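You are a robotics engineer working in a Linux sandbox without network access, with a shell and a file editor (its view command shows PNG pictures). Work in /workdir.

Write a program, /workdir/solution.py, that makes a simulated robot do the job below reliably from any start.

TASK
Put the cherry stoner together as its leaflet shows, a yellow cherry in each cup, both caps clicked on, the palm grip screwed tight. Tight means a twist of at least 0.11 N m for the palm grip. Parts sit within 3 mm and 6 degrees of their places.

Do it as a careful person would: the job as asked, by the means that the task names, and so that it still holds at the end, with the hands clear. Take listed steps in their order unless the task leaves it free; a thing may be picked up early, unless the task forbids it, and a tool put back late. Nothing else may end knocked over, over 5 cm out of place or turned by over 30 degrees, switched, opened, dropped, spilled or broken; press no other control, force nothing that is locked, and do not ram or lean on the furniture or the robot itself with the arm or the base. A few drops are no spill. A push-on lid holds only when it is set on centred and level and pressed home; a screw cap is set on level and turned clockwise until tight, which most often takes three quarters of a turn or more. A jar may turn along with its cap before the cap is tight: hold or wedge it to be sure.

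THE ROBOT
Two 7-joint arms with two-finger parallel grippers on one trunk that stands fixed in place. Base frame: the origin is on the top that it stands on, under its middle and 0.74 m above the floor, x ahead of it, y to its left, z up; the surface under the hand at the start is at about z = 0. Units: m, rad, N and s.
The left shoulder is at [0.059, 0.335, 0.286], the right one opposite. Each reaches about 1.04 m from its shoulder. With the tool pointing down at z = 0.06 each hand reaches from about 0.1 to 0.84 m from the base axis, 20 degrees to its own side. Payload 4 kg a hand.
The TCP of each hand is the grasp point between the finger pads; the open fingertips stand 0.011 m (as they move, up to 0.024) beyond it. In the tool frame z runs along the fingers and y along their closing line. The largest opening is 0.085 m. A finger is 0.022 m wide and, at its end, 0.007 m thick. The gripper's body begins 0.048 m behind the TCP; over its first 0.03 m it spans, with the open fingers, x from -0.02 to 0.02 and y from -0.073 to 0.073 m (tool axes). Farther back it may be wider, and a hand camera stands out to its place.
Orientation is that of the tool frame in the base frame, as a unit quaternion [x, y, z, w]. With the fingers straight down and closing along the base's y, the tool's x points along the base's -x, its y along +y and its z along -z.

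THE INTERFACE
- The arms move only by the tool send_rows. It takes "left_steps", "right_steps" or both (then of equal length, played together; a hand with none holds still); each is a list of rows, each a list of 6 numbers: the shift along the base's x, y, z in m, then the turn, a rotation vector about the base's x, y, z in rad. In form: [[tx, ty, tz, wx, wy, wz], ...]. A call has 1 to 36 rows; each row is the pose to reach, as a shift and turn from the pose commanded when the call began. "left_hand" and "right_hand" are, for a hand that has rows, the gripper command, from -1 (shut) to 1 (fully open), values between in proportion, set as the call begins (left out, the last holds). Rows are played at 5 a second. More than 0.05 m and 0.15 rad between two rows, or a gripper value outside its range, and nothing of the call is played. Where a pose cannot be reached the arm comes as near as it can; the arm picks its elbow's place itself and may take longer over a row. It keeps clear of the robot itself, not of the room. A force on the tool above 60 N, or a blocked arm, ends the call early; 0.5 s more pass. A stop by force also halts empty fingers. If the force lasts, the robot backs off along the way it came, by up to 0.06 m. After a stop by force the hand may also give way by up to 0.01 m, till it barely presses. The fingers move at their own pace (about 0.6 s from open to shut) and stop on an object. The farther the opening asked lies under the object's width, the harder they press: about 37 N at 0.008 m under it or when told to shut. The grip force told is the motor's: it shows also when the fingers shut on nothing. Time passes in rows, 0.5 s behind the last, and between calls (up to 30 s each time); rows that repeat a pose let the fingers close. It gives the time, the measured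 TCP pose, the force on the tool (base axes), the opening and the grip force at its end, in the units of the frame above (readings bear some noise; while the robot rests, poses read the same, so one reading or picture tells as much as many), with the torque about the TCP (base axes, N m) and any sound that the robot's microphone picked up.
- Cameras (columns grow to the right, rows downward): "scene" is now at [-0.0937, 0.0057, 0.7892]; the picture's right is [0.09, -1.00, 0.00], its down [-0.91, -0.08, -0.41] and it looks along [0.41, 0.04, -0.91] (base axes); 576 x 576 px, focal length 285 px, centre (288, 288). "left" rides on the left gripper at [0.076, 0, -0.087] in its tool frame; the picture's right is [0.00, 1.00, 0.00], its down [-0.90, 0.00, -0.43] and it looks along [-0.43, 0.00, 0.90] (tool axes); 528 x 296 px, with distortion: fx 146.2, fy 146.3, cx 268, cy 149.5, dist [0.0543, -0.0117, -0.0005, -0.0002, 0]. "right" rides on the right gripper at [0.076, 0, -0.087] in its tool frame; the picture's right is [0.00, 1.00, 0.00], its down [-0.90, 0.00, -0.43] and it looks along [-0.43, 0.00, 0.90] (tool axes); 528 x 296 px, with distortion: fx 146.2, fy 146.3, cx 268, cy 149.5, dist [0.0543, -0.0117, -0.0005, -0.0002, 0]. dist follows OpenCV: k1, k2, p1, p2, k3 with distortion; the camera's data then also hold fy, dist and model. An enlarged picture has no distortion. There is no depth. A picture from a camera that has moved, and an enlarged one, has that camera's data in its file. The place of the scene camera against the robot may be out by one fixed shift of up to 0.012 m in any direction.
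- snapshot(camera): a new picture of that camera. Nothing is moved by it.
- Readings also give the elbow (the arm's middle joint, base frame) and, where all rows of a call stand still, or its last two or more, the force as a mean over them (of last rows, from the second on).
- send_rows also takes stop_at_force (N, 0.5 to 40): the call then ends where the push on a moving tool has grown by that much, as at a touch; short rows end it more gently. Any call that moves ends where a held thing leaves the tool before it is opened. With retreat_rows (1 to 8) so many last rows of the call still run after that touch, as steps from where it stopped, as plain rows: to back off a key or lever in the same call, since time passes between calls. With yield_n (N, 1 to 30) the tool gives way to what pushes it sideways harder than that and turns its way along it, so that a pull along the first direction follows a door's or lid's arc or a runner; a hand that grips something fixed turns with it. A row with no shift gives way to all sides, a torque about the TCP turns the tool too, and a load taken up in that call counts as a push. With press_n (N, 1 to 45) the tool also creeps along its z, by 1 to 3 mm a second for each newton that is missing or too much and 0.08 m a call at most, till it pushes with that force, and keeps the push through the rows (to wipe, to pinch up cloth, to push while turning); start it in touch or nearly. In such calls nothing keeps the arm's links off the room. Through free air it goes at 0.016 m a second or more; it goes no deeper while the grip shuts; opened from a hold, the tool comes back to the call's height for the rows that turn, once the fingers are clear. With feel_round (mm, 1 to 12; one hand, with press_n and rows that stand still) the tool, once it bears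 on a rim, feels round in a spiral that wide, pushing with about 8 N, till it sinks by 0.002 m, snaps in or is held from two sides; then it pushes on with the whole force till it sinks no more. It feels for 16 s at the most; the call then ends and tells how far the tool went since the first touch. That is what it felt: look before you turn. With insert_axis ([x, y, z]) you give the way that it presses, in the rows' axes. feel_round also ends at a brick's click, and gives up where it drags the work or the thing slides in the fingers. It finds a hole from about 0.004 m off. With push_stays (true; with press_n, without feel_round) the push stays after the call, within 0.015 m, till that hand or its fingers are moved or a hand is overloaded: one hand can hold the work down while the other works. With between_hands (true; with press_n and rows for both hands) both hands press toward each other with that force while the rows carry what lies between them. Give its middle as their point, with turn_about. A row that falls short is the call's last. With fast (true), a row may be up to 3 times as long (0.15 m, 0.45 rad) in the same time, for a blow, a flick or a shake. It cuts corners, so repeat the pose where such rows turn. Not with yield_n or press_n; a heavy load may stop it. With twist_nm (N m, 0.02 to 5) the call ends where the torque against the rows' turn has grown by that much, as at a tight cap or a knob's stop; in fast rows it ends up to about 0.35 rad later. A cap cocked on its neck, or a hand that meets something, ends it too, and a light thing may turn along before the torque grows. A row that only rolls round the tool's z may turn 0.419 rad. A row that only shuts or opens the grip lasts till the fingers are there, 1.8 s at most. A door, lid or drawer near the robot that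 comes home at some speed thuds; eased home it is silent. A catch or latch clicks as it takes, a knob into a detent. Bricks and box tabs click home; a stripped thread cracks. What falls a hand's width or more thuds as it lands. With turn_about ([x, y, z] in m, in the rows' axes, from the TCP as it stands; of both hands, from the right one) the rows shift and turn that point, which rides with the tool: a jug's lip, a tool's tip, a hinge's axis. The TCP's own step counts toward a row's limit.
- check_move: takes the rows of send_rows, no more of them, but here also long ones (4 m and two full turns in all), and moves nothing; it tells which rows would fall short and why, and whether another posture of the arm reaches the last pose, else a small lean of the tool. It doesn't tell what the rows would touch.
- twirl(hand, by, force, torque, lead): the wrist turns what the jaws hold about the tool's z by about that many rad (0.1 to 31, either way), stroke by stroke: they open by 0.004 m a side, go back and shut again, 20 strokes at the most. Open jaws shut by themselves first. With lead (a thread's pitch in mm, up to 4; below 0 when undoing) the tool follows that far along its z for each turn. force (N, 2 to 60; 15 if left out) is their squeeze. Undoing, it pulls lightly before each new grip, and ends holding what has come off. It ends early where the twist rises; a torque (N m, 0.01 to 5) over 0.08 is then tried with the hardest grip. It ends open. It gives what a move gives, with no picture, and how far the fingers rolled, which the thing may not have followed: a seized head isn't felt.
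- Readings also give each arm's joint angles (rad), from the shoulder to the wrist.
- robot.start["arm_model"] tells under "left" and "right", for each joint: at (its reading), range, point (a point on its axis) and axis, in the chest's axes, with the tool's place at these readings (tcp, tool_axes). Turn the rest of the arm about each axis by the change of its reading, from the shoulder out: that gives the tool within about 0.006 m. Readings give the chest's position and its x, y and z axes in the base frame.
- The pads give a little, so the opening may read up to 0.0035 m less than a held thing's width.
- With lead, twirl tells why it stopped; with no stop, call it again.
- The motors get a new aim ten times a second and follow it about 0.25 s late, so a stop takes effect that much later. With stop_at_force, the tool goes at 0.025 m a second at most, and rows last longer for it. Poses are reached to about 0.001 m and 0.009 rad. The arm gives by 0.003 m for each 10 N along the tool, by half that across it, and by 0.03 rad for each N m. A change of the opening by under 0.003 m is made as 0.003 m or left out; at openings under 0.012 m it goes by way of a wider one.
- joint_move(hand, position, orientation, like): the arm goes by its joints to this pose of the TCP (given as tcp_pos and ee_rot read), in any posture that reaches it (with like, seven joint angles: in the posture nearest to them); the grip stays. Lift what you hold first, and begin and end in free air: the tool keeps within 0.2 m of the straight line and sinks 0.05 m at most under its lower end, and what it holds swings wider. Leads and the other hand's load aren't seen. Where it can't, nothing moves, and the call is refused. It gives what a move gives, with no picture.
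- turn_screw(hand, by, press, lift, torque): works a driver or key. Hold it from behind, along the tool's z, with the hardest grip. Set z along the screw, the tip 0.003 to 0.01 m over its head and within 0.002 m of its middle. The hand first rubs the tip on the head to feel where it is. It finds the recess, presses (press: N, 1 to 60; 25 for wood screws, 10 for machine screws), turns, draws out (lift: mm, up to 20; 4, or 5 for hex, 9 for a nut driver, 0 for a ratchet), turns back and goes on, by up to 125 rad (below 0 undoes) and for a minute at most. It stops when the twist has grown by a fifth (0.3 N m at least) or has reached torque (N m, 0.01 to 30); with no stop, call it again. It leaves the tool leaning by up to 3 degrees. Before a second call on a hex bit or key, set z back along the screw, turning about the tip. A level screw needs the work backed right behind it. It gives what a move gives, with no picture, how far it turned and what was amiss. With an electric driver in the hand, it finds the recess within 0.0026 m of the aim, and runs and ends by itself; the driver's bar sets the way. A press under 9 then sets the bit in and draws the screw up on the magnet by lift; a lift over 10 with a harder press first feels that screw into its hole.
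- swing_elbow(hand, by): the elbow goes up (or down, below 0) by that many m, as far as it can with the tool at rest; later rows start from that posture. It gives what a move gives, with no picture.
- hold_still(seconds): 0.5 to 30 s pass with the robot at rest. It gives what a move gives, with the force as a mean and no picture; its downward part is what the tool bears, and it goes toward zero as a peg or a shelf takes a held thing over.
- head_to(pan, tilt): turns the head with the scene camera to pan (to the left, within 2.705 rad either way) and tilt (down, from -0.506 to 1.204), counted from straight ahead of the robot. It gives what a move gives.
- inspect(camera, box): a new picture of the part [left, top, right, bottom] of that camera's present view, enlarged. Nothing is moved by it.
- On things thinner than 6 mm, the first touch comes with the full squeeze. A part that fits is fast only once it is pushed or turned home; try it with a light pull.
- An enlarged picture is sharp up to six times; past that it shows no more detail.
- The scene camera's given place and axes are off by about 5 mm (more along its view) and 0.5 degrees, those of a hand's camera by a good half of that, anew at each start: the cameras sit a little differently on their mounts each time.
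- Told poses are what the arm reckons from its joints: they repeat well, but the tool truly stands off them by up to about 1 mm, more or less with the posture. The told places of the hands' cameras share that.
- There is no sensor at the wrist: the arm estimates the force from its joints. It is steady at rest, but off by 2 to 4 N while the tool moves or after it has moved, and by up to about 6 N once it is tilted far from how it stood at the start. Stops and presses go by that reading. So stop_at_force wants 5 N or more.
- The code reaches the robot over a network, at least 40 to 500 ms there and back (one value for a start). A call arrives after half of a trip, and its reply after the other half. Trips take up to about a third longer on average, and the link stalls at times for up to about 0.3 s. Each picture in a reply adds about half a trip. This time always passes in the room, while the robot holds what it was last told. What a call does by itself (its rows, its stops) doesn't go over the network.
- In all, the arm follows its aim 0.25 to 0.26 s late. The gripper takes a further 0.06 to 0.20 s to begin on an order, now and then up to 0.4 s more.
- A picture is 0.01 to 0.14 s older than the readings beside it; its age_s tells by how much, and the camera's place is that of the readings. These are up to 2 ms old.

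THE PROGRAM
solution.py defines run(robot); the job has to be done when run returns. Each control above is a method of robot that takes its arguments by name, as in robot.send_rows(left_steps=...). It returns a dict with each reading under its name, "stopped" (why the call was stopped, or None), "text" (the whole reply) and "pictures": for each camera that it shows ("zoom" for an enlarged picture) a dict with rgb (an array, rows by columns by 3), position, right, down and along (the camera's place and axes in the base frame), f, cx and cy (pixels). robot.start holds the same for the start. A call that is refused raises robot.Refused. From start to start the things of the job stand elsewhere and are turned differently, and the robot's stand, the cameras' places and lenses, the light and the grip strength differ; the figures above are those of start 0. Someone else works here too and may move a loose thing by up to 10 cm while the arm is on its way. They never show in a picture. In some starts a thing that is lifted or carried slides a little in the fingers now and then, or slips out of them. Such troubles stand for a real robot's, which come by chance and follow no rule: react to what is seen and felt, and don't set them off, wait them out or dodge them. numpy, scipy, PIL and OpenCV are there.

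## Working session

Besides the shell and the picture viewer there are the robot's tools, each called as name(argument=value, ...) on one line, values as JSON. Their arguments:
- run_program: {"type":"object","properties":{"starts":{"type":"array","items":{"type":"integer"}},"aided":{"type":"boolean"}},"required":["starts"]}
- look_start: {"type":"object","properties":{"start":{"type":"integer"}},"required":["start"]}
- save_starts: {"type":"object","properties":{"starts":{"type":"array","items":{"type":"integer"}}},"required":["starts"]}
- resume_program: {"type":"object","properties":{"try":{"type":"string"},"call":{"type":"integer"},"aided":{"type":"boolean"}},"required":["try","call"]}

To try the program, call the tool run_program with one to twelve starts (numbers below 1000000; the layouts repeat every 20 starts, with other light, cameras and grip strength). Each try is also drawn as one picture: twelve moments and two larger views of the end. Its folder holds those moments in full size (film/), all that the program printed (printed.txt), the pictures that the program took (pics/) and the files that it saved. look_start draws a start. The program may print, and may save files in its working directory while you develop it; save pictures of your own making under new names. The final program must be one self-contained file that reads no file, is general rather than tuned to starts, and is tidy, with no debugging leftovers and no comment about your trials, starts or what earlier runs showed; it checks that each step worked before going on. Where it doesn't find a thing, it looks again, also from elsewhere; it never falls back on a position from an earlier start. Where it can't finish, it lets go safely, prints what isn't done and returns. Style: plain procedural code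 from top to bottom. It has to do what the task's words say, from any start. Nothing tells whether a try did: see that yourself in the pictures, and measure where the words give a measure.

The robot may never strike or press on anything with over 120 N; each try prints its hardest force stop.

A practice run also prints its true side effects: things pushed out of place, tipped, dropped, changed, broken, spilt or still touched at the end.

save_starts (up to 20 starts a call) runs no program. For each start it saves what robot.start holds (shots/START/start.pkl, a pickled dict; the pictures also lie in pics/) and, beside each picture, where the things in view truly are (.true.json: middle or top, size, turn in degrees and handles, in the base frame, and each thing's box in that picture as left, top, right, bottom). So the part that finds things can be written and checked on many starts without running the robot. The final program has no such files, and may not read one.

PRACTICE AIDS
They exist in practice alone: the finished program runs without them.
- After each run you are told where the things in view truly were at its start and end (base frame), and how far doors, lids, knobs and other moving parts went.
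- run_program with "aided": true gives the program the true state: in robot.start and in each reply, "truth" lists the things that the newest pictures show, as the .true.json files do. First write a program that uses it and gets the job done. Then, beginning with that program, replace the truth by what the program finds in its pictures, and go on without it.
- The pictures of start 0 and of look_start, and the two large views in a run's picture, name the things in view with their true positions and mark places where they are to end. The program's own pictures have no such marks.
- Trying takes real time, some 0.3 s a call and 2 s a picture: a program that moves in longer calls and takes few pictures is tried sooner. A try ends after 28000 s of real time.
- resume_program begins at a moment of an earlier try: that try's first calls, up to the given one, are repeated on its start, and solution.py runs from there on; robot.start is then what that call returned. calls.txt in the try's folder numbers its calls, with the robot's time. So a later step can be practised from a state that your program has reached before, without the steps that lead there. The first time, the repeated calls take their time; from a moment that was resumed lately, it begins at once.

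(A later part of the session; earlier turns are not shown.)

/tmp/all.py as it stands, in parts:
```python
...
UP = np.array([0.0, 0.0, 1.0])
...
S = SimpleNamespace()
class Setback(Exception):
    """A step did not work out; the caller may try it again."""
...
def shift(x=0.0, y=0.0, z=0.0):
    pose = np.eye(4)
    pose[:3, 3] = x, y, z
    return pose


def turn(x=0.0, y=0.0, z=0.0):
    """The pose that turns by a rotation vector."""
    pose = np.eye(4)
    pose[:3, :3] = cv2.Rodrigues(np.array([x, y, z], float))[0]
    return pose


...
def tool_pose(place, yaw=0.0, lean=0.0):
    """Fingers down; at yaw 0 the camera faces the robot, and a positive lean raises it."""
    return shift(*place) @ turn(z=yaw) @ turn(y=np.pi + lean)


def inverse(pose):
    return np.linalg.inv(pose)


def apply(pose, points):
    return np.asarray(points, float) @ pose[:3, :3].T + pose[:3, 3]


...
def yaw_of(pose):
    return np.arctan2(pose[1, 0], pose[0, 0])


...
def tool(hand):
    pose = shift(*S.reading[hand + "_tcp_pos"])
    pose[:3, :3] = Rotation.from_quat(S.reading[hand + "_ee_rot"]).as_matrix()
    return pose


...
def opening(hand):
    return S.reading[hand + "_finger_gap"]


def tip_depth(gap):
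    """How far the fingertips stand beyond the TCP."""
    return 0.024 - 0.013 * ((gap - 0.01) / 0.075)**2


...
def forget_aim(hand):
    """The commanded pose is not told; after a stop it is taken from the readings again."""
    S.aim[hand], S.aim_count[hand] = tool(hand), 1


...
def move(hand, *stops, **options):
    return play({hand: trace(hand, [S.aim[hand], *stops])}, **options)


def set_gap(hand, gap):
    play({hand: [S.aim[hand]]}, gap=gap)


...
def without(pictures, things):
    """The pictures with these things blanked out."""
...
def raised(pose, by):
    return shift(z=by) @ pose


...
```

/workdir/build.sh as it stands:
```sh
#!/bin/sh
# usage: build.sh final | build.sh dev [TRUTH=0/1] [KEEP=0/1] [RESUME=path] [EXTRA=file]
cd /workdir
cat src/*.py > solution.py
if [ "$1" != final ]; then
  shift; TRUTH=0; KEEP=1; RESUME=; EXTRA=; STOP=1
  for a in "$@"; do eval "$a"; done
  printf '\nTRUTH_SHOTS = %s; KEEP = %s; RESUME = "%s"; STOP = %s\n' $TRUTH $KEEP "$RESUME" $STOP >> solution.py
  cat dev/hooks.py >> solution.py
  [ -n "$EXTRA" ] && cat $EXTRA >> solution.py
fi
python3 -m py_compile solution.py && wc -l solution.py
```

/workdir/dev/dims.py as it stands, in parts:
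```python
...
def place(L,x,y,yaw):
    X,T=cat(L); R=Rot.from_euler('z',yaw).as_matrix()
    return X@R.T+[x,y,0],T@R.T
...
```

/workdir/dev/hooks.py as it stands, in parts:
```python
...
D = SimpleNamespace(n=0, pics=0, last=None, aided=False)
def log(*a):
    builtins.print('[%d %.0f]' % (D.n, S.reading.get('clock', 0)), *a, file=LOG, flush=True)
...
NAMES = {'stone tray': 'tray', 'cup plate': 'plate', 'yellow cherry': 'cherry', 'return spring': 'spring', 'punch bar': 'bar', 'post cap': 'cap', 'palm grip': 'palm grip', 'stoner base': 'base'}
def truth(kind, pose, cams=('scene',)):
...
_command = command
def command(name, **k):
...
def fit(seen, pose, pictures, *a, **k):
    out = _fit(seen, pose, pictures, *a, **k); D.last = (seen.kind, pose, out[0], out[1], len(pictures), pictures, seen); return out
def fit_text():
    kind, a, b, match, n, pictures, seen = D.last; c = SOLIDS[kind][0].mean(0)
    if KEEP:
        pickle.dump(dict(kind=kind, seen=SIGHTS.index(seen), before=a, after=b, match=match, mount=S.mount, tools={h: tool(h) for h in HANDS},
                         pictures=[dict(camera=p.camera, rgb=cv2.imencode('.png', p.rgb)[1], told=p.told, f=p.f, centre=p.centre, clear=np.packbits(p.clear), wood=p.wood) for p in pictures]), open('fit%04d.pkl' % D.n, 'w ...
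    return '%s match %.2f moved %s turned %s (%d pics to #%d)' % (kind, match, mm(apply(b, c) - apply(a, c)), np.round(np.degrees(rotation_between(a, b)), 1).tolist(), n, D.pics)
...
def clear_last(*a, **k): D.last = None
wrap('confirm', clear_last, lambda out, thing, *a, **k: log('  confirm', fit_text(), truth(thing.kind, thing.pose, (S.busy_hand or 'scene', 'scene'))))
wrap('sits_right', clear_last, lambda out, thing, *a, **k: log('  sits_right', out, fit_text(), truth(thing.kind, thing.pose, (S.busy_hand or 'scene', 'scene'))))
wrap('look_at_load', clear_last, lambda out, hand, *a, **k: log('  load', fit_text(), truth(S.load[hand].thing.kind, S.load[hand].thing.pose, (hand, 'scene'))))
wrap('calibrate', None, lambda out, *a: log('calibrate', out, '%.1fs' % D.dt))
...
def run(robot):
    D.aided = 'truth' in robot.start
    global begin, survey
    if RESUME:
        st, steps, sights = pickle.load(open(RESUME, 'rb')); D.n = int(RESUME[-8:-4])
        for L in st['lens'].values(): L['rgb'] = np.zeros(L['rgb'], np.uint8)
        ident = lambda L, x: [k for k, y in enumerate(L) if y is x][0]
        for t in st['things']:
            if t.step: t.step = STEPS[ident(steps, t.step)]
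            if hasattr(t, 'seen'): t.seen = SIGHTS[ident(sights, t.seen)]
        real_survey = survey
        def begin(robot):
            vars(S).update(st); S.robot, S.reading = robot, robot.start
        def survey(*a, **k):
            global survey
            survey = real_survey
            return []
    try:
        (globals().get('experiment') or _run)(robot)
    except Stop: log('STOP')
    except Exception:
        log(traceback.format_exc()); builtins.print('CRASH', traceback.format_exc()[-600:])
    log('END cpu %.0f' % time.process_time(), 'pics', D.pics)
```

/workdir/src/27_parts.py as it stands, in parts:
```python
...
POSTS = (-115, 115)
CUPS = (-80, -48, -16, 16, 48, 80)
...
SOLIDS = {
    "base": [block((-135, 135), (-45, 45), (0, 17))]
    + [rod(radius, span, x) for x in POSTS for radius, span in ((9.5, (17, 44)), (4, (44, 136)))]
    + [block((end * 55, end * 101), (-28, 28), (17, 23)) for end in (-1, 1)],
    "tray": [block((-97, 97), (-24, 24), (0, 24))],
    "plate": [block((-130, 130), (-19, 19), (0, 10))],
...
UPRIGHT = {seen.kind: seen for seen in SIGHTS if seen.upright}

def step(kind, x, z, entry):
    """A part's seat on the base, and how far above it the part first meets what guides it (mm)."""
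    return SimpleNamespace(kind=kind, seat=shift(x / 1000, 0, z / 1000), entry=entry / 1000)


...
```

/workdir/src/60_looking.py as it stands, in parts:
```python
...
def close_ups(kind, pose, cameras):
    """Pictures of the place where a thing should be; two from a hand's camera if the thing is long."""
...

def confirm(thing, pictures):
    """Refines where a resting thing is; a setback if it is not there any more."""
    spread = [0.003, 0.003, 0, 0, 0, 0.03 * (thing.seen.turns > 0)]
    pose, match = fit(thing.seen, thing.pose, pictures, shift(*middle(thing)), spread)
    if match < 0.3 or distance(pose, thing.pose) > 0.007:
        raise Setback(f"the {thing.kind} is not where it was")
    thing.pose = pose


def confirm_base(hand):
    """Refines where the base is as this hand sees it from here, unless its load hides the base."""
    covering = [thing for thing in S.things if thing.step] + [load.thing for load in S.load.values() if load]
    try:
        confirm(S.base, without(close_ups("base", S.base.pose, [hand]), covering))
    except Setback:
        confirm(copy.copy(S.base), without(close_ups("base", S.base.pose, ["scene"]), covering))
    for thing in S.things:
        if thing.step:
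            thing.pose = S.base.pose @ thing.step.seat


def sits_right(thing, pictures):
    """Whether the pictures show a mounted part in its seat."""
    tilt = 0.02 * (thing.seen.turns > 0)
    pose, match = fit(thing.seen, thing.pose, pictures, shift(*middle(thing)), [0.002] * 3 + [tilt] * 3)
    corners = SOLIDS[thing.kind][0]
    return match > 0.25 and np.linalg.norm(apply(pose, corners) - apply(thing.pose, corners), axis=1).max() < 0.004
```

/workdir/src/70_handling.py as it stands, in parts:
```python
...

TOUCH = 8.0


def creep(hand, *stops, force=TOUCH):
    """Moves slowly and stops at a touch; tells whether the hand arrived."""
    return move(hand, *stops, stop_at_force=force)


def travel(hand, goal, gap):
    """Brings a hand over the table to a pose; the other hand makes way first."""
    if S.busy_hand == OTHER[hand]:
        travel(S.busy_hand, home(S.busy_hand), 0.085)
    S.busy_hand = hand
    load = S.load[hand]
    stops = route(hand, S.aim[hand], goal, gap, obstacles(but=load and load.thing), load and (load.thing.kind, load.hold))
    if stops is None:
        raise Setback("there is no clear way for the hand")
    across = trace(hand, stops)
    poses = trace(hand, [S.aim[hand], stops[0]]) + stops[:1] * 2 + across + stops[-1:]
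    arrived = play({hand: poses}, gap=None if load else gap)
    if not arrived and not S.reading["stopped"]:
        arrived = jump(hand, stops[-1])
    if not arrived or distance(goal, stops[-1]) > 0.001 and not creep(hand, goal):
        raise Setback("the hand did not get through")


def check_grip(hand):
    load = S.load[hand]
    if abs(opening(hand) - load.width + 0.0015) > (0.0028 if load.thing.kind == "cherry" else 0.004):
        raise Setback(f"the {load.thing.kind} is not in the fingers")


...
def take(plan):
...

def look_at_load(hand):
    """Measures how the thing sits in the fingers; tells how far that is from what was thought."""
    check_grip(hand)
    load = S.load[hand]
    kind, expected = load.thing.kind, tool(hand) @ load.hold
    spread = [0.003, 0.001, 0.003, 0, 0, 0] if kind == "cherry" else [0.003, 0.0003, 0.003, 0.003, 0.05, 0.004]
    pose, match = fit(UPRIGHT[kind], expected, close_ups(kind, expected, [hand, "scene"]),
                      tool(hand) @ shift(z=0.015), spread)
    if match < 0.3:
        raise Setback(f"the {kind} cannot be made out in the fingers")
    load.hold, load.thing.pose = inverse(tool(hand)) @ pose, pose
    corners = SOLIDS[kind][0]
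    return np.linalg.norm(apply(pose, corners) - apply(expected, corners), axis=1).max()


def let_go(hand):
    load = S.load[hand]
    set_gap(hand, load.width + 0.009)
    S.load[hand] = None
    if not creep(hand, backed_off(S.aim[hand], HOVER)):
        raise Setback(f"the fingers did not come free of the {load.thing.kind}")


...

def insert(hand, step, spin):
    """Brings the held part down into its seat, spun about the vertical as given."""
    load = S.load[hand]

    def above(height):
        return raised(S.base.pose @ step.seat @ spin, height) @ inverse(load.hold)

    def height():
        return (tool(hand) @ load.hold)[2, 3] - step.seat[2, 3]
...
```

View /tmp/a.png

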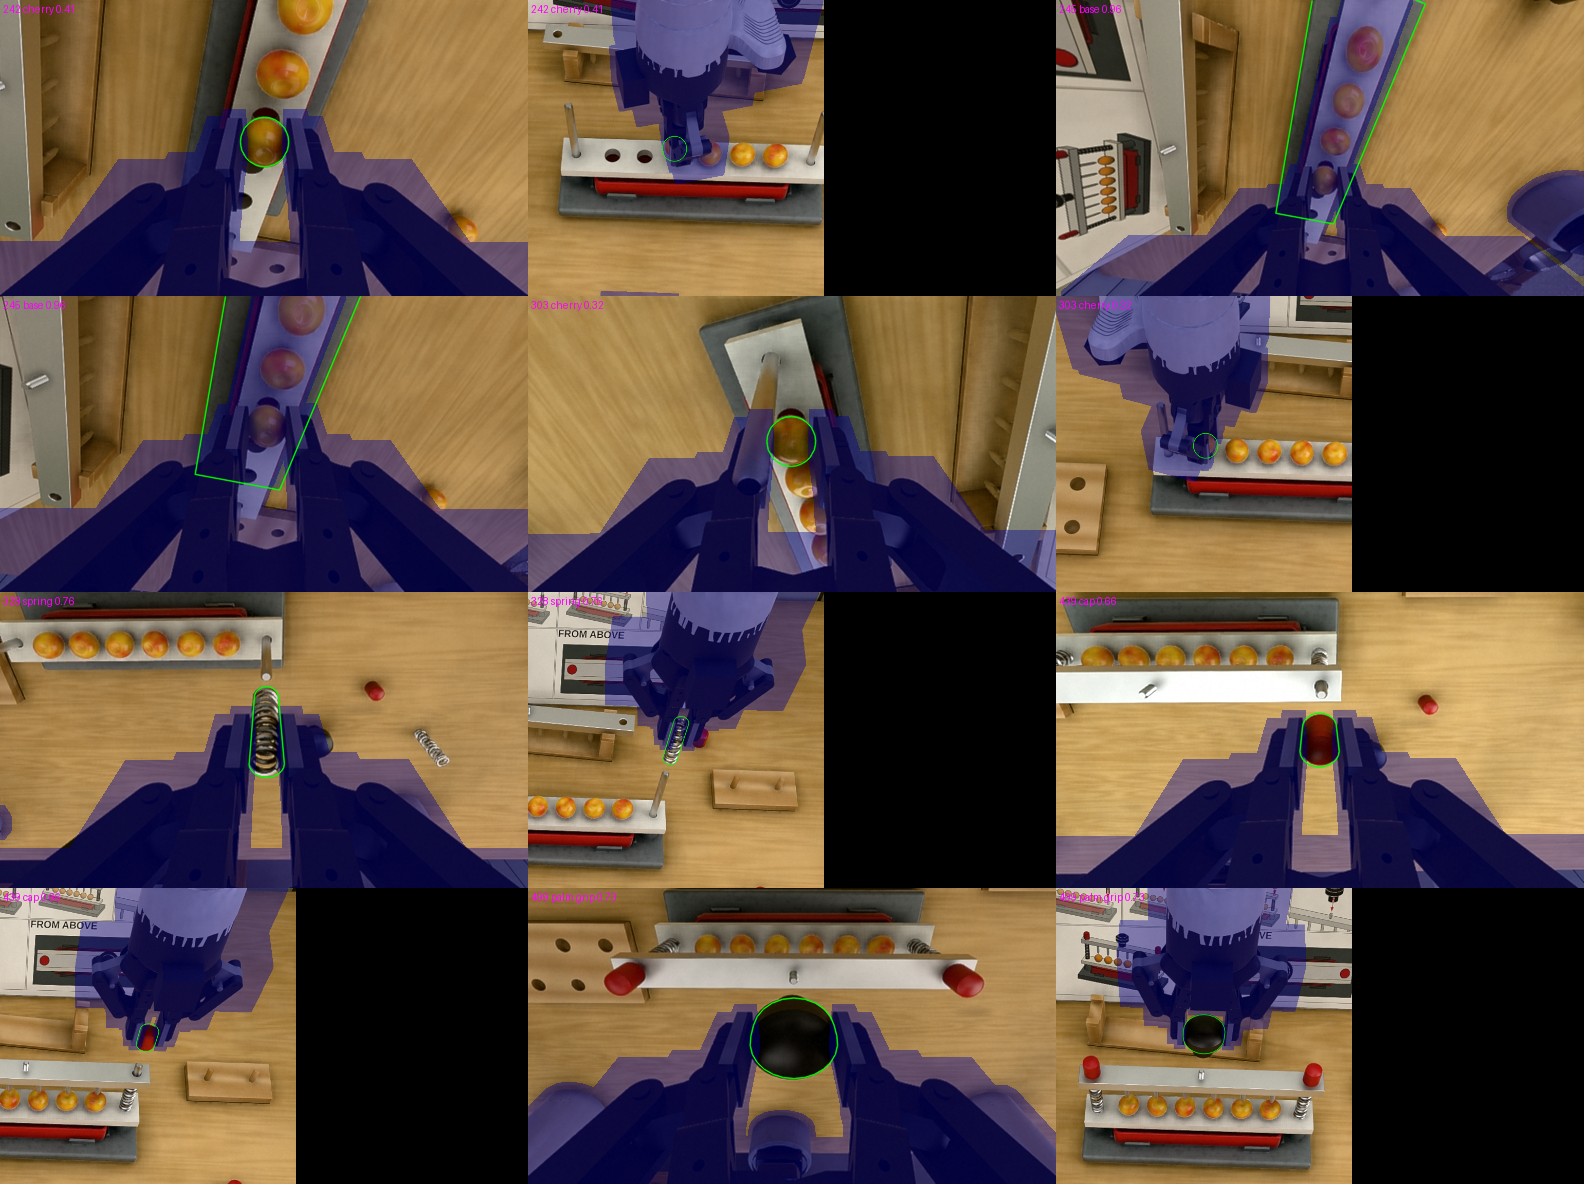

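```bash
cd /workdir && python3 - <<'EOF'
p='src/60_looking.py'; s=open(p).read()
a=s.index('def confirm_base'); b=s.index('def sits_right')
s=s[:a]+'''def sight_base(camera):
    """The base's pose as a camera sees it from where it is; a setback if the base is not in its place."""
    base = copy.copy(S.base)
    covering = [thing for thing in S.things if thing.step] + [load.thing for load in S.load.values() if load]
    confirm(base, without(close_ups("base", base.pose, [camera]), covering), 0.0015)
    return base.pose


'''+s[b:]
s=s.replace('''def confirm(thing, pictures):
    """Refines where a resting thing is; a setback if it is not there any more."""
    spread = [0.003, 0.003, 0,''','''def confirm(thing, pictures, doubt=0.003):
    """Refines where a resting thing is; a setback if it is not there any more."""
    spread = [doubt, doubt, 0,''')
open(p,'w').write(s)

p='src/70_handling.py'; s=open(p).read()
a=s.index('def look_at_load'); b=s.index('def let_go')
s=s[:a]+'''def look_at_load(hand):
    """Measures how the thing sits in the fingers; tells whether it has slid in them."""
    check_grip(hand)
    load = S.load[hand]
    kind, expected = load.thing.kind, tool(hand) @ load.hold
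    spread = [0.003, 0.001, 0.003, 0, 0, 0] if kind == "cherry" else [0.003, 0.0003, 0.003, 0.003, 0.05, 0.004]
    pose, match = fit(UPRIGHT[kind], expected, close_ups(kind, expected, [hand, "scene"]),
                      tool(hand) @ shift(z=0.015), spread)
    if match < 0.25:
        raise Setback(f"the {kind} cannot be made out in the fingers")
    corners = SOLIDS[kind][0]
    slid = np.linalg.norm(apply(pose, corners) - apply(expected, corners), axis=1).max() > 0.003
    if slid:
        load.hold = inverse(tool(hand)) @ pose
    load.thing.pose = tool(hand) @ load.hold
    return slid


'''+s[b:]
a=s.index('def insert')
s=s[:a]+'''def insert(hand, step, spin, base):
    """Brings the held part down into its seat, spun about the vertical as given."""
    load = S.load[hand]

    def above(height):
        return raised(base @ step.seat @ spin, height) @ inverse(load.hold)

    travel(hand, above(max(step.entry + 0.025, 0.16 - step.seat[2, 3] if step.kind == "tray" else 0.05)), load.width)
    look_at_load(hand)
    if UPRIGHT[step.kind].turns:
        sight_base("scene")
    else:
        base = sight_base(hand)
    for nudge in ((0, 0), (0, 0), (1, 0), (-1, 0), (0, 1), (0, -1)):
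        aside = shift(*0.0012 * np.array(nudge))
        if not creep(hand, aside @ above(step.entry + 0.012), aside @ above(step.entry + 0.005)):
            raise Setback(f"the {step.kind} met something above its seat")
        if look_at_load(hand):
            creep(hand, aside @ above(step.entry + 0.005))
        if step.entry > 0.02 and (not creep(hand, aside @ above(step.entry - 0.008)) or look_at_load(hand)):
            continue
        creep(hand, aside @ above(step.rest), force=step.force)
        if (tool(hand) @ load.hold)[2, 3] < step.seat[2, 3] + max(step.rest, 0) + 0.0025:
            return
    raise Setback(f"the {step.kind} does not go into its seat")


def click_home(hand, step):
    """Pushes on a cap with the shut fingertips until it snaps, or stands firm at its full depth."""
    top = S.base.pose @ step.seat @ shift(z=0.02)
    pose = tool_pose(top[:3, 3] + tip_depth(0) * UP, yaw_of(S.aim[hand] @ turn(y=np.pi)))
    move(hand, raised(pose, 0.03), gap=0)
    creep(hand, raised(pose, -0.009), force=25)
    done = heard("snap") or tool(hand)[2, 3] < pose[2, 3]
    creep(hand, raised(pose, 0.05))
    return done


def screw_down(hand):
    """Turns the palm grip until the twist rises, and once more to be sure."""
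    rolled = 0
    for _ in range(6):
        reply = command("twirl", hand=hand, by=16, torque=TIGHT, lead=1.0)
        forget_aim(hand)
        rolled += reply["fingers rolled"]
        if reply["stopped"] and reply["fingers rolled"] < 0.3:
            return rolled > 15
    return False


def mount(plan, step):
    hand, thing = plan.hand, plan.thing
    spin = turn(z=yaw_of(inverse(S.base.pose) @ plan.target))
    base = S.base.pose
    if UPRIGHT[step.kind].turns:
        travel(hand, raised(plan.target, 0.16 - step.seat[2, 3]) @ inverse(plan.way.hold), plan.way.gap)
        base = sight_base(hand)
    take(plan)
    insert(hand, step, spin, base)
    fast = heard("snap") if step.kind == "cap" else screw_down(hand) if step.kind == "palm grip" else True
    thing.seen, thing.pose = UPRIGHT[thing.kind], S.base.pose @ step.seat
    let_go(hand)
    if not sits_right(thing, close_ups(thing.kind, thing.pose, [hand, "scene"])):
        raise Setback(f"the {thing.kind} is not in its seat")
    if not fast and not (step.kind == "cap" and click_home(hand, step)):
        raise Setback(f"the {thing.kind} is not fast")
    thing.step = step


'''
s=s.replace("TOUCH = 8.0\n","TOUCH = 8.0\nTIGHT = 0.3\n")
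s=s.replace('''def travel(hand''','''def heard(sound):
    return sound in str(S.reading.get("heard"))


def travel(hand''',1)
s=s.replace("    set_gap(hand, load.width + 0.009)\n    S.load[hand] = None\n    if not creep","    set_gap(hand, max(opening(hand), load.width + 0.009))\n    S.load[hand] = None\n    if not creep")
open(p,'w').write(s)

p='src/27_parts.py'; s=open(p).read()
a=s.index('def step(')
s=s[:a]+'''def step(kind, x, z, entry, rest=0, force=8):
    """A part's seat on the base (mm), and how it gets there.

    The entry is how far above the seat it first meets what guides it. It is brought down to the rest
    height above the seat, or until it pushes with the force.
    """
    return SimpleNamespace(kind=kind, seat=shift(x / 1000, 0, z / 1000), entry=entry / 1000, rest=rest / 1000,
                           force=force)


STEPS = ([step("tray", 0, 17, 6), step("plate", 0, 44, 92)] + [step("cherry", x, 51, 3, 1) for x in CUPS]
         + [step("spring", x, 54, 82) for x in POSTS] + [step("bar", 0, 80, 26)]
         + [step("cap", x, 123, 13, -6, 18) for x in POSTS] + [step("palm grip", 0, 122, 12, 3, 5)])


'''
open(p,'w').write(s)

p='dev/hooks.py'; s=open(p).read()
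s=s.replace("log('  confirm', fit_text(), truth(thing.kind, thing.pose, (S.busy_hand or 'scene', 'scene')))","log('  confirm', fit_text())")
s=s.replace("log('  load', fit_text(),","log('  load', 'SLID' if out else '', fit_text(),")
s=s.replace("log('  sits_right', out, fit_text(), truth(thing.kind, thing.pose, (S.busy_hand or 'scene', 'scene')))","log('  sits_right', out, fit_text())")
s=s.replace("    log('END cpu","    if D.aided or 1:\n        try: log('FINAL', [(NAMES[t['name']], t['centre'], t['tilt']) for t in _command('snapshot', camera='scene').get('truth', []) if t['name'] in NAMES])\n        except Exception: pass\n    log('END cpu")
open(p,'w').write(s)
EOF
./build.sh dev TRUTH=1 STOP=3
```

```text
1496 solution.py
```

run_program(starts=[40,41,42,43,45,48,50,51], aided=true)

```text
start 40: the program ran to its end; ended at 560 s after 402 calls; force stops 0; side effects: none; picture: runs/017_start40/film.png
truly, at the start (base frame, m): stone tray middle [0.463, 0.284, 0.012], turned -103.0 degrees; cup plate middle [0.253, -0.02, 0.005], turned -90.0 degrees; yellow cherry middle [0.288, -0.007, 0.012], turned -93.0 degrees; yellow cherry middle [0.383, 0.297, 0.012], turned -138.0 degrees; yellow cherry middle [0.27, -0.06, 0.022], turned 40.0 degrees; yellow cherry middle [0.123, 0.23, 0.012], turned 119.0 degrees; yellow cherry middle [0.271, -0.134, 0.022], turned 75.0 degrees; yellow cherry middle [0.17, 0.094, 0.012], turned -156.0 degrees; return spring middle [0.283, -0.334, 0.028], turned -68.0 degrees; return spring middle [0.271, -0.173, 0.028], turned -133.0 degrees; punch bar middle [0.486, -0.016, 0.037], turned 84.0 degrees; post cap middle [0.142, -0.027, 0.01], turned -132.0 degrees; post cap middle [0.48, -0.299, 0.01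], turned 25.0 degrees; palm grip middle [0.149, -0.148, 0.017], turned 62.0 degrees; spring holder middle [0.428, -0.27, 0.016], turned -90.0 degrees; orange basil pot middle [0.388, -0.445, 0.046], turned -90.0 degrees
truly, at the end (base frame, m): stone tray middle [0.359, -0.02, 0.029], turned -90.0 degrees; cup plate middle [0.357, -0.02, 0.049], turned -90.0 degrees; yellow cherry middle [0.357, -0.036, 0.063], turned 164.0 degrees; yellow cherry middle [0.383, 0.297, 0.012], turned -138.0 degrees; yellow cherry middle [0.357, -0.1, 0.063], turned -96.0 degrees; yellow cherry middle [0.123, 0.23, 0.012], turned 119.0 degrees; yellow cherry middle [0.357, -0.068, 0.063], turned 116.0 degrees; yellow cherry middle [0.357, -0.004, 0.063], turned 56.0 degrees; return spring middle [0.283, -0.334, 0.028], turned -68.0 degrees; return spring middle [0.271, -0.173, 0.028], turned -133.0 degrees; punch bar middle [0.486, -0.016, 0.037], turned 84.0 degrees; post cap middle [0.142, -0.027, 0.01], turned -132.0 degrees; palm grip middle [0.149, -0.148, 0.017], turned 62.0 degrees; blue chive pot middle [0.438, -0.535, 0.057], turned -90.0 degrees; yellow thyme pot middle [0.298, -0.53, 0.044], turned -90.0 degrees; orange basil pot middle [0.388, -0.445, 0.046], turned -90.0 degrees
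Setback: the hand did not get through.
Setback: no tray can be found.
Setback: no tray can be found.

start 41: the program ran to its end; ended at 1022 s after 686 calls; force stops 0; side effects: none; picture: runs/017_start41/film.png
truly, at the start (base frame, m): stone tray middle [0.398, 0.295, 0.012], turned -90.0 degrees; cup plate middle [0.19, 0.068, 0.005], turned 78.0 degrees; yellow cherry middle [0.492, 0.27, 0.012], turned -115.0 degrees; yellow cherry middle [0.039, 0.165, 0.012], turned 116.0 degrees; yellow cherry middle [0.134, 0.28, 0.012], turned 179.0 degrees; yellow cherry middle [0.183, 0.329, 0.012], turned -35.0 degrees; yellow cherry middle [0.343, 0.263, 0.012], turned 173.0 degrees; yellow cherry middle [0.201, 0.077, 0.022], turned -120.0 degrees; return spring middle [0.163, -0.099, 0.007], turned -12.0 degrees; return spring middle [0.333, -0.316, 0.028], turned 171.0 degrees; punch bar middle [0.415, 0.011, 0.037], turned -82.0 degrees; post cap middle [0.159, -0.309, 0.01], turned 141.0 degrees; palm grip middle [0.212, -0.134, 0.017], turned -164.0 degrees; spring holder middle [0.378, -0.22, 0.016], turned -90.0 degrees; cherry stoner leaflet middle [0.578, -0.005, 0.133], turned -89.0 degrees; punch bar holder middle [0.415, 0.011, 0.023], turned -82.0 degrees
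truly, at the end (base frame, m): stone tray middle [0.308, 0.03, 0.029], turned -90.0 degrees; cup plate middle [0.307, 0.029, 0.049], turned 90.0 degrees; yellow cherry middle [0.307, -0.051, 0.063], turned -71.0 degrees; yellow cherry middle [0.307, 0.013, 0.063], turned -32.0 degrees; yellow cherry middle [0.307, 0.077, 0.063], turned 40.0 degrees; yellow cherry middle [0.307, 0.045, 0.063], turned 70.0 degrees; yellow cherry middle [0.307, -0.019, 0.063], turned 135.0 degrees; return spring middle [0.201, -0.032, 0.007], turned 15.0 degrees; return spring middle [0.307, -0.086, 0.082], turned 113.0 degrees; punch bar middle [0.415, 0.011, 0.037], turned -82.0 degrees; post cap middle [0.154, -0.183, 0.01], turned 62.0 degrees; post cap middle [0.159, -0.309, 0.01], turned 141.0 degrees; palm grip middle [0.212, -0.134, 0.017], turned -164.0 degrees; blue chive pot middle [0.388, -0.485, 0.057], turned -90.0 degrees; herb planter leaflet middle [0.597, -0.71, 0.133], turned -90.0 degrees; planter tank middle [0.383, -0.71, 0.034], turned -90.0 degrees
Not done: spring, bar, cap, cap, palm grip

start 42: the program ran to its end; ended at 653 s after 510 calls; force stops 0; side effects: none; picture: runs/017_start42/film.png
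truly, at the start (base frame, m): stone tray middle [0.463, 0.221, 0.012], turned -93.0 degrees; cup plate middle [0.277, -0.003, 0.005], turned -90.0 degrees; yellow cherry middle [0.122, 0.093, 0.012], turned -136.0 degrees; yellow cherry middle [0.394, 0.353, 0.012], turned -117.0 degrees; yellow cherry middle [0.137, 0.268, 0.012], turned 23.0 degrees; yellow cherry middle [0.405, 0.306, 0.012], turned -92.0 degrees; yellow cherry middle [0.398, 0.263, 0.012], turned -104.0 degrees; yellow cherry middle [0.159, -0.095, 0.012], turned -54.0 degrees; return spring middle [0.243, -0.21, 0.028], turned -106.0 degrees; return spring middle [0.333, -0.359, 0.028], turned -39.0 degrees; punch bar middle [0.453, -0.066, 0.037], turned -90.0 degrees; post cap middle [0.505, 0.033, 0.01], turned -129.0 degrees; palm grip middle [0.322, -0.207, 0.017], turned 84.0 degrees; punch bar holder middle [0.453, -0.066, 0.023], turned -90.0 degrees; cherry stoner leaflet middle [0.647, -0.02, 0.133], turned -90.0 degrees; stoner base middle [0.358, -0.02, 0.068], turned -90.0 degrees
truly, at the end (base frame, m): stone tray middle [0.358, -0.02, 0.029], turned -90.0 degrees; cup plate middle [0.357, -0.02, 0.049], turned -90.0 degrees; yellow cherry middle [0.357, -0.004, 0.063], turned 120.0 degrees; yellow cherry middle [0.357, -0.1, 0.063], turned -163.0 degrees; yellow cherry middle [0.357, 0.06, 0.063], turned 145.0 degrees; yellow cherry middle [0.357, -0.068, 0.063], turned 148.0 degrees; yellow cherry middle [0.357, -0.036, 0.063], turned 165.0 degrees; yellow cherry middle [0.357, 0.028, 0.063], turned -142.0 degrees; return spring middle [0.358, -0.136, 0.082], turned -152.0 degrees; return spring middle [0.358, 0.095, 0.082], turned -39.0 degrees; punch bar middle [0.357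, -0.02, 0.107], turned -90.0 degrees; post cap middle [0.505, 0.033, 0.01], turned -129.0 degrees; palm grip middle [0.322, -0.207, 0.017], turned 84.0 degrees; blue chive pot middle [0.438, -0.535, 0.057], turned -90.0 degrees; yellow thyme pot middle [0.298, -0.53, 0.044], turned -90.0 degrees; orange basil pot middle [0.388, -0.445, 0.046], turned -90.0 degrees
Setback: the bar is not in its seat.
Setback: no tray can be found.
Setback: no tray can be found.

start 43: the program ran to its end; ended at 617 s after 566 calls; force stops 0; side effects: none; picture: runs/017_start43/film.png
truly, at the start (base frame, m): stone tray middle [0.478, 0.284, 0.012], turned 111.0 degrees; cup plate middle [0.253, -0.02, 0.005], turned -90.0 degrees; yellow cherry middle [0.222, 0.325, 0.012], turned 141.0 degrees; yellow cherry middle [0.301, -0.006, 0.012], turned 91.0 degrees; yellow cherry middle [0.17, 0.024, 0.012], turned -164.0 degrees; yellow cherry middle [0.17, 0.114, 0.012], turned -120.0 degrees; yellow cherry middle [0.067, 0.064, 0.012], turned 3.0 degrees; yellow cherry middle [0.264, 0.081, 0.022], turned 68.0 degrees; return spring middle [0.213, -0.004, 0.028], turned 80.0 degrees; return spring middle [0.372, -0.275, 0.028], turned 10.0 degrees; punch bar middle [0.507, -0.05, 0.037], turned -92.0 degrees; post cap middle [0.505, -0.271, 0.01], turned -160.0 degrees; post cap middle [0.216, -0.227, 0.01], turned 54.0 degrees; palm grip middle [0.11, -0.207, 0.017], turned -68.0 degrees; spring holder middle [0.428, -0.27, 0.016], turned -90.0 degrees; punch bar holder middle [0.507, -0.05, 0.023], turned -92.0 degrees
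truly, at the end (base frame, m): stone tray middle [0.357, -0.02, 0.029], turned 90.0 degrees; cup plate middle [0.358, -0.02, 0.049], turned -90.0 degrees; yellow cherry middle [0.358, 0.028, 0.063], turned 34.0 degrees; yellow cherry middle [0.358, 0.06, 0.063], turned -16.0 degrees; yellow cherry middle [0.359, -0.068, 0.063], turned -89.0 degrees; yellow cherry middle [0.358, -0.004, 0.063], turned 135.0 degrees; yellow cherry middle [0.358, -0.036, 0.063], turned 32.0 degrees; yellow cherry middle [0.359, -0.1, 0.063], turned 164.0 degrees; return spring middle [0.358, -0.135, 0.082], turned 36.0 degrees; return spring middle [0.358, 0.095, 0.082], turned -37.0 degrees; punch bar middle [0.359, -0.02, 0.12], turned -91.0 degrees; post cap middle [0.505, -0.271, 0.01], turned -160.0 degrees; post cap middle [0.216, -0.227, 0.01], turned 54.0 degrees; palm grip middle [0.11, -0.207, 0.017], turned -68.0 degrees; blue chive pot middle [0.438, -0.535, 0.057], turned -90.0 degrees; yellow thyme pot middle [0.298, -0.53, 0.044], turned -90.0 degrees
Setback: the bar does not go into its seat.
Setback: no tray can be found.
Setback: no tray can be found.

start 45: the program ran to its end; ended at 852 s after 468 calls; force stops 0; side effects: none; picture: runs/017_start45/film.png
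truly, at the start (base frame, m): stone tray middle [0.496, 0.321, 0.012], turned 3.0 degrees; cup plate middle [0.261, -0.017, 0.005], turned -92.0 degrees; yellow cherry middle [0.398, 0.251, 0.012], turned 95.0 degrees; yellow cherry middle [0.2, -0.004, 0.012], turned -74.0 degrees; yellow cherry middle [0.188, 0.059, 0.012], turned 18.0 degrees; yellow cherry middle [0.259, -0.065, 0.019], turned -73.0 degrees; yellow cherry middle [0.191, -0.098, 0.012], turned 60.0 degrees; yellow cherry middle [0.214, 0.159, 0.012], turned -13.0 degrees; return spring middle [0.161, -0.189, 0.028], turned 155.0 degrees; return spring middle [0.165, -0.276, 0.028], turned 138.0 degrees; punch bar middle [0.448, 0.058, 0.037], turned -93.0 degrees; post cap middle [0.512, -0.379, 0.01], turned 101.0 degrees; post cap middle [0.287, -0.342, 0.01], turned 50.0 degrees; palm grip middle [0.313, -0.254, 0.017], turned -118.0 degrees; cherry stoner leaflet middle [0.6, -0.008, 0.133], turned -90.0 degrees; punch bar holder middle [0.448, 0.058, 0.023], turned -93.0 degrees
truly, at the end (base frame, m): stone tray middle [0.359, -0.019, 0.029], turned -90.0 degrees; cup plate middle [0.357, -0.019, 0.049], turned -90.0 degrees; yellow cherry middle [0.357, -0.067, 0.063], turned -163.0 degrees; yellow cherry middle [0.357, -0.035, 0.063], turned -155.0 degrees; yellow cherry middle [0.357, -0.003, 0.063], turned -131.0 degrees; yellow cherry middle [0.357, -0.099, 0.063], turned 18.0 degrees; yellow cherry middle [0.357, 0.029, 0.063], turned 162.0 degrees; yellow cherry middle [0.357, 0.061, 0.063], turned -116.0 degrees; return spring middle [0.358, -0.135, 0.082], turned -25.0 degrees; return spring middle [0.165, -0.276, 0.028], turned 138.0 degrees; punch bar middle [0.448,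 0.058, 0.037], turned -93.0 degrees; post cap middle [0.512, -0.379, 0.01], turned 101.0 degrees; post cap middle [0.287, -0.342, 0.01], turned 50.0 degrees; palm grip middle [0.313, -0.254, 0.017], turned -118.0 degrees; blue chive pot middle [0.438, -0.535, 0.057], turned -90.0 degrees; orange basil pot middle [0.388, -0.445, 0.046], turned -90.0 degrees
Setback: the hand did not get through.
Setback: no tray can be found.
Setback: no tray can be found.

start 48: the program ran to its end; ended at 748 s after 544 calls; force stops 0; side effects: none; picture: runs/017_start48/film.png
truly, at the start (base frame, m): stone tray middle [0.434, 0.245, 0.012], turned -85.0 degrees; cup plate middle [0.253, -0.02, 0.005], turned -90.0 degrees; yellow cherry middle [0.062, 0.229, 0.012], turned -166.0 degrees; yellow cherry middle [0.17, 0.007, 0.012], turned -88.0 degrees; yellow cherry middle [0.179, 0.114, 0.012], turned -171.0 degrees; yellow cherry middle [0.208, 0.24, 0.012], turned 111.0 degrees; yellow cherry middle [0.263, 0.369, 0.012], turned 100.0 degrees; yellow cherry middle [0.262, 0.065, 0.022], turned 118.0 degrees; return spring middle [0.29, -0.013, 0.028], turned -16.0 degrees; return spring middle [0.217, -0.09, 0.028], turned -85.0 degrees; punch bar middle [0.448, -0.019, 0.037], turned -88.0 degrees; post cap middle [0.314, -0.244, 0.01], turned 35.0 degrees; post cap middle [0.248, -0.255, 0.01], turned 14.0 degrees; palm grip middle [0.256, -0.368, 0.017], turned -164.0 degrees; punch bar holder middle [0.448, -0.019, 0.023], turned -88.0 degrees; cherry stoner leaflet middle [0.639, 0.008, 0.133], turned -88.0 degrees
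truly, at the end (base frame, m): stone tray middle [0.357, -0.02, 0.029], turned -90.0 degrees; cup plate middle [0.358, -0.02, 0.049], turned -90.0 degrees; yellow cherry middle [0.358, 0.028, 0.063], turned 14.0 degrees; yellow cherry middle [0.358, -0.068, 0.063], turned 1.0 degrees; yellow cherry middle [0.358, -0.036, 0.063], turned 86.0 degrees; yellow cherry middle [0.358, -0.004, 0.063], turned -10.0 degrees; yellow cherry middle [0.358, 0.06, 0.063], turned 16.0 degrees; yellow cherry middle [0.358, -0.1, 0.063], turned -141.0 degrees; return spring middle [0.357, -0.136, 0.082], turned 29.0 degrees; return spring middle [0.25, 0.03, 0.007], turned 139.0 degrees; punch bar middle [0.448, -0.019, 0.037], turned -88.0 degrees; post cap middle [0.314, -0.244, 0.01], turned 35.0 degrees; post cap middle [0.248, -0.255, 0.01], turned 14.0 degrees; palm grip middle [0.256, -0.368, 0.017], turned -164.0 degrees; blue chive pot middle [0.438, -0.535, 0.057], turned -90.0 degrees; yellow thyme pot middle [0.298, -0.53, 0.044], turned -90.0 degrees
Setback: the spring does not go into its seat.
Setback: no tray can be found.
Setback: no tray can be found.

start 50: the program ran to its end; ended at 831 s after 571 calls; force stops 0; side effects: none; picture: runs/017_start50/film.png
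truly, at the start (base frame, m): stone tray middle [0.442, 0.516, 0.012], turned -93.0 degrees; cup plate middle [0.262, 0.124, 0.005], turned -88.0 degrees; yellow cherry middle [0.31, 0.569, 0.012], turned -149.0 degrees; yellow cherry middle [0.144, 0.218, 0.012], turned 138.0 degrees; yellow cherry middle [0.504, 0.392, 0.012], turned 56.0 degrees; yellow cherry middle [0.253, 0.141, 0.022], turned 52.0 degrees; return spring middle [0.281, -0.161, 0.028], turned -31.0 degrees; return spring middle [0.18, 0.011, 0.028], turned 55.0 degrees; punch bar middle [0.485, 0.141, 0.037], turned -101.0 degrees; post cap middle [0.515, -0.054, 0.01], turned 56.0 degrees; post cap middle [0.549, -0.111, 0.01], turned 127.0 degrees; palm grip middle [0.258, -0.103, 0.017], turned 39.0 degrees; cherry holder middle [0.318, 0.44, 0.007], turned -90.0 degrees; spring holder middle [0.428, -0.07, 0.016], turned -90.0 degrees; punch bar holder middle [0.485, 0.141, 0.023], turned -101.0 degrees; stoner base middle [0.358, 0.18, 0.068], turned -90.0 degrees
truly, at the end (base frame, m): stone tray middle [0.359, 0.18, 0.029], turned -90.0 degrees; cup plate middle [0.357, 0.18, 0.049], turned -90.0 degrees; yellow cherry middle [0.357, 0.26, 0.063], turned -175.0 degrees; yellow cherry middle [0.357, 0.132, 0.063], turned -152.0 degrees; yellow cherry middle [0.357, 0.196, 0.063], turned 18.0 degrees; yellow cherry middle [0.357, 0.1, 0.063], turned 118.0 degrees; yellow cherry middle [0.357, 0.164, 0.063], turned -40.0 degrees; yellow cherry middle [0.357, 0.228, 0.063], turned -143.0 degrees; return spring middle [0.358, 0.065, 0.082], turned 54.0 degrees; punch bar middle [0.359, 0.18, 0.107], turned -90.0 degrees; post cap middle [0.358, 0.296, 0.134], turned -4.0 degrees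; post cap middle [0.358, 0.064, 0.133], turned -159.0 degrees; palm grip middle [0.258, -0.103, 0.017], turned 39.0 degrees; planter tank middle [0.433, -0.56, 0.034], turned -90.0 degrees; herb planter leaflet middle [0.647, -0.56, 0.133], turned -90.0 degrees; gauge tube middle [0.378, -0.77, 0.036], turned -90.0 degrees
Setback: there is no clear way for the hand.
Setback: no tray can be found.
Setback: no tray can be found.

start 51: the program ran to its end; ended at 801 s after 417 calls; force stops 0; side effects: none; picture: runs/017_start51/film.png
truly, at the start (base frame, m): stone tray middle [0.613, 0.3, 0.012], turned -156.0 degrees; cup plate middle [0.269, -0.069, 0.005], turned -86.0 degrees; yellow cherry middle [0.278, 0.12, 0.012], turned 158.0 degrees; yellow cherry middle [0.122, 0.111, 0.012], turned -10.0 degrees; yellow cherry middle [0.239, 0.237, 0.012], turned -62.0 degrees; yellow cherry middle [0.148, 0.284, 0.012], turned 74.0 degrees; yellow cherry middle [0.445, 0.245, 0.012], turned -143.0 degrees; yellow cherry middle [0.143, 0.048, 0.012], turned 86.0 degrees; return spring middle [0.202, -0.069, 0.028], turned 48.0 degrees; return spring middle [0.256, -0.144, 0.038], turned -72.0 degrees; punch bar middle [0.485, -0.013, 0.037], turned -92.0 degrees; post cap middle [0.277, -0.242, 0.01], turned 159.0 degrees; post cap middle [0.156, -0.279, 0.01], turned -118.0 degrees; palm grip middle [0.282, -0.296, 0.017], turned -157.0 degrees; cherry stoner leaflet middle [0.625, -0.052, 0.133], turned -90.0 degrees; punch bar holder middle [0.485, -0.013, 0.023], turned -92.0 degrees
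truly, at the end (base frame, m): stone tray middle [0.357, -0.019, 0.029], turned 90.0 degrees; cup plate middle [0.357, -0.02, 0.049], turned -90.0 degrees; yellow cherry middle [0.357, -0.004, 0.063], turned 37.0 degrees; yellow cherry middle [0.357, -0.036, 0.063], turned -129.0 degrees; yellow cherry middle [0.357, 0.028, 0.063], turned -179.0 degrees; yellow cherry middle [0.357, 0.06, 0.063], turned -167.0 degrees; yellow cherry middle [0.357, -0.1, 0.063], turned -53.0 degrees; yellow cherry middle [0.357, -0.068, 0.063], turned 179.0 degrees; return spring middle [0.358, 0.096, 0.082], turned -102.0 degrees; return spring middle [0.358, -0.135, 0.082], turned -118.0 degrees; punch bar middle [0.358, -0.02, 0.107], turned -90.0 degrees; post cap middle [0.358, -0.136, 0.133], turned -80.0 degrees; post cap middle [0.358, 0.096, 0.133], turned -162.0 degrees; palm grip middle [0.358, -0.02, 0.139], turned 22.0 degrees; blue chive pot middle [0.438, -0.535, 0.057], turned -90.0 degrees; yellow thyme pot middle [0.298, -0.53, 0.044], turned -90.0 degrees
```

```bash
cd /workdir; cat > dev/sb.sh <<'EOF'
#!/bin/sh
# lines before the first setback(s): sb.sh run n [which]
f=$(ls -d /workdir/runs/$1*)/log.txt
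grep -m${3:-1} -B$2 "PRINT Setback\|Traceback" $f | tail -n $(($2+1)) | sed 's/ pics to / /; s/, /,/g; s/.stopped in row [0-9]* (.* hand).: .*//' | cut -c1-${W:-190}
EOF
chmod +x dev/sb.sh; for s in 40 45 50; do echo == $s; dev/sb.sh 017_start$s 6; done; grep -h "END" runs/017*/log.txt
```

```text
== 40
[225 348]    rows right 2 stop=8.0 -> [357.1,-2.9,151.6] gap 33.4 F [0.4,0.5,0.2]  
[227 348]   sits_right True cherry match 0.62 moved [-1.5,0.4,0.2] turned [-0.0,0.0,-0.0] (2 #121)
[227 348] WORK cherry [48.0,0.0,51.0]
[227 348]  plan cherry 0.4s ('right','cost 0.57',(0,0,0),'gap',42.0,'from',[124.0,230.0,0.0],'to',[358.7,27.8,51.0])
[228 354]    rows right 20 hand=-0.01 -> [124.0,230.3,280.2] gap 42.6 F [0.0,-0.1,0.4]  
[229 357]    rows right 4 stop=8.0 -> [124.3,230.1,232.0] gap 42.6 F [-0.2,-0.3,0.5]  {'right hand out of reach,approached as f': 'row 2 (row 2: the arm would meet the other arm; short by 0.
[229 357] PRINT Setback: the hand did not get through.
== 45
[291 562]    rows left 2 stop=8.0 -> [357.3,-132.4,181.2] gap 23.2 F [-0.2,-1.1,0.5] sw -0.23 
[293 562]   sits_right True spring match 0.57 moved [0.3,0.6,-0.3] turned [-0.0,-0.0,-0.0] (2 #152)
[293 562] WORK spring [115.0,0.0,54.0]
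[293 562]  plan spring 0.0s ('left','cost 0.43',(0,0,0),'gap',32.0,'from',[164.1,-276.1,-0.0],'to',[357.7,95.1,54.0])
[294 567]    rows left 12 hand=-0.25 -> [163.8,-275.0,279.5] gap 32.4 F [-0.8,-0.1,-0.7] sw -0.29 
[295 570]    rows left 4 stop=8.0 -> [164.4,-274.9,239.0] gap 32.4 F [-1.3,1.1,1.6] sw -0.29 {'left hand out of reach,approached as fa': 'row 2 (row 2: the arm would meet the other arm; shor
[295 570] PRINT Setback: the hand did not get through.
== 50
[393 604]   sits_right True cap match 0.86 moved [-1.1,0.8,-0.3] turned [-0.0,0.0,0.0] (2 #201)
[394 606]    rows right 2 hand=-1.0 -> [358.6,295.8,196.7] gap 0.0 F [0.6,-0.6,-1.3] sw -0.36 
[395 608]    rows right 1 stop=25 -> [358.1,295.8,168.2] gap 0.0 F [-0.3,-3.5,12.5] sw -0.37 {'heard': 'snap'}
[396 611]    rows right 2 stop=8.0 -> [358.0,295.8,205.3] gap 0.0 F [-0.3,1.0,-2.1] sw -0.29 
[396 611] WORK palm grip [0.0,0.0,122.0]
[396 611]  plan palm grip 0.0s ('left','cost 0.30',(0,0,0),'gap',58.0,'from',[256.9,-102.3,0.0],'to',[357.7,180.5,122.0])
[396 611] PRINT Setback: there is no clear way for the hand.
[401 535] END cpu 127 pics 265
[685 1022] END cpu 53 pics 242
[509 629] END cpu 94 pics 322
[565 592] END cpu 113 pics 346
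[467 825] END cpu 130 pics 296
[543 722] END cpu 158 pics 344
[570 805] END cpu 101 pics 345
[416 801] END cpu 39 pics 211
```

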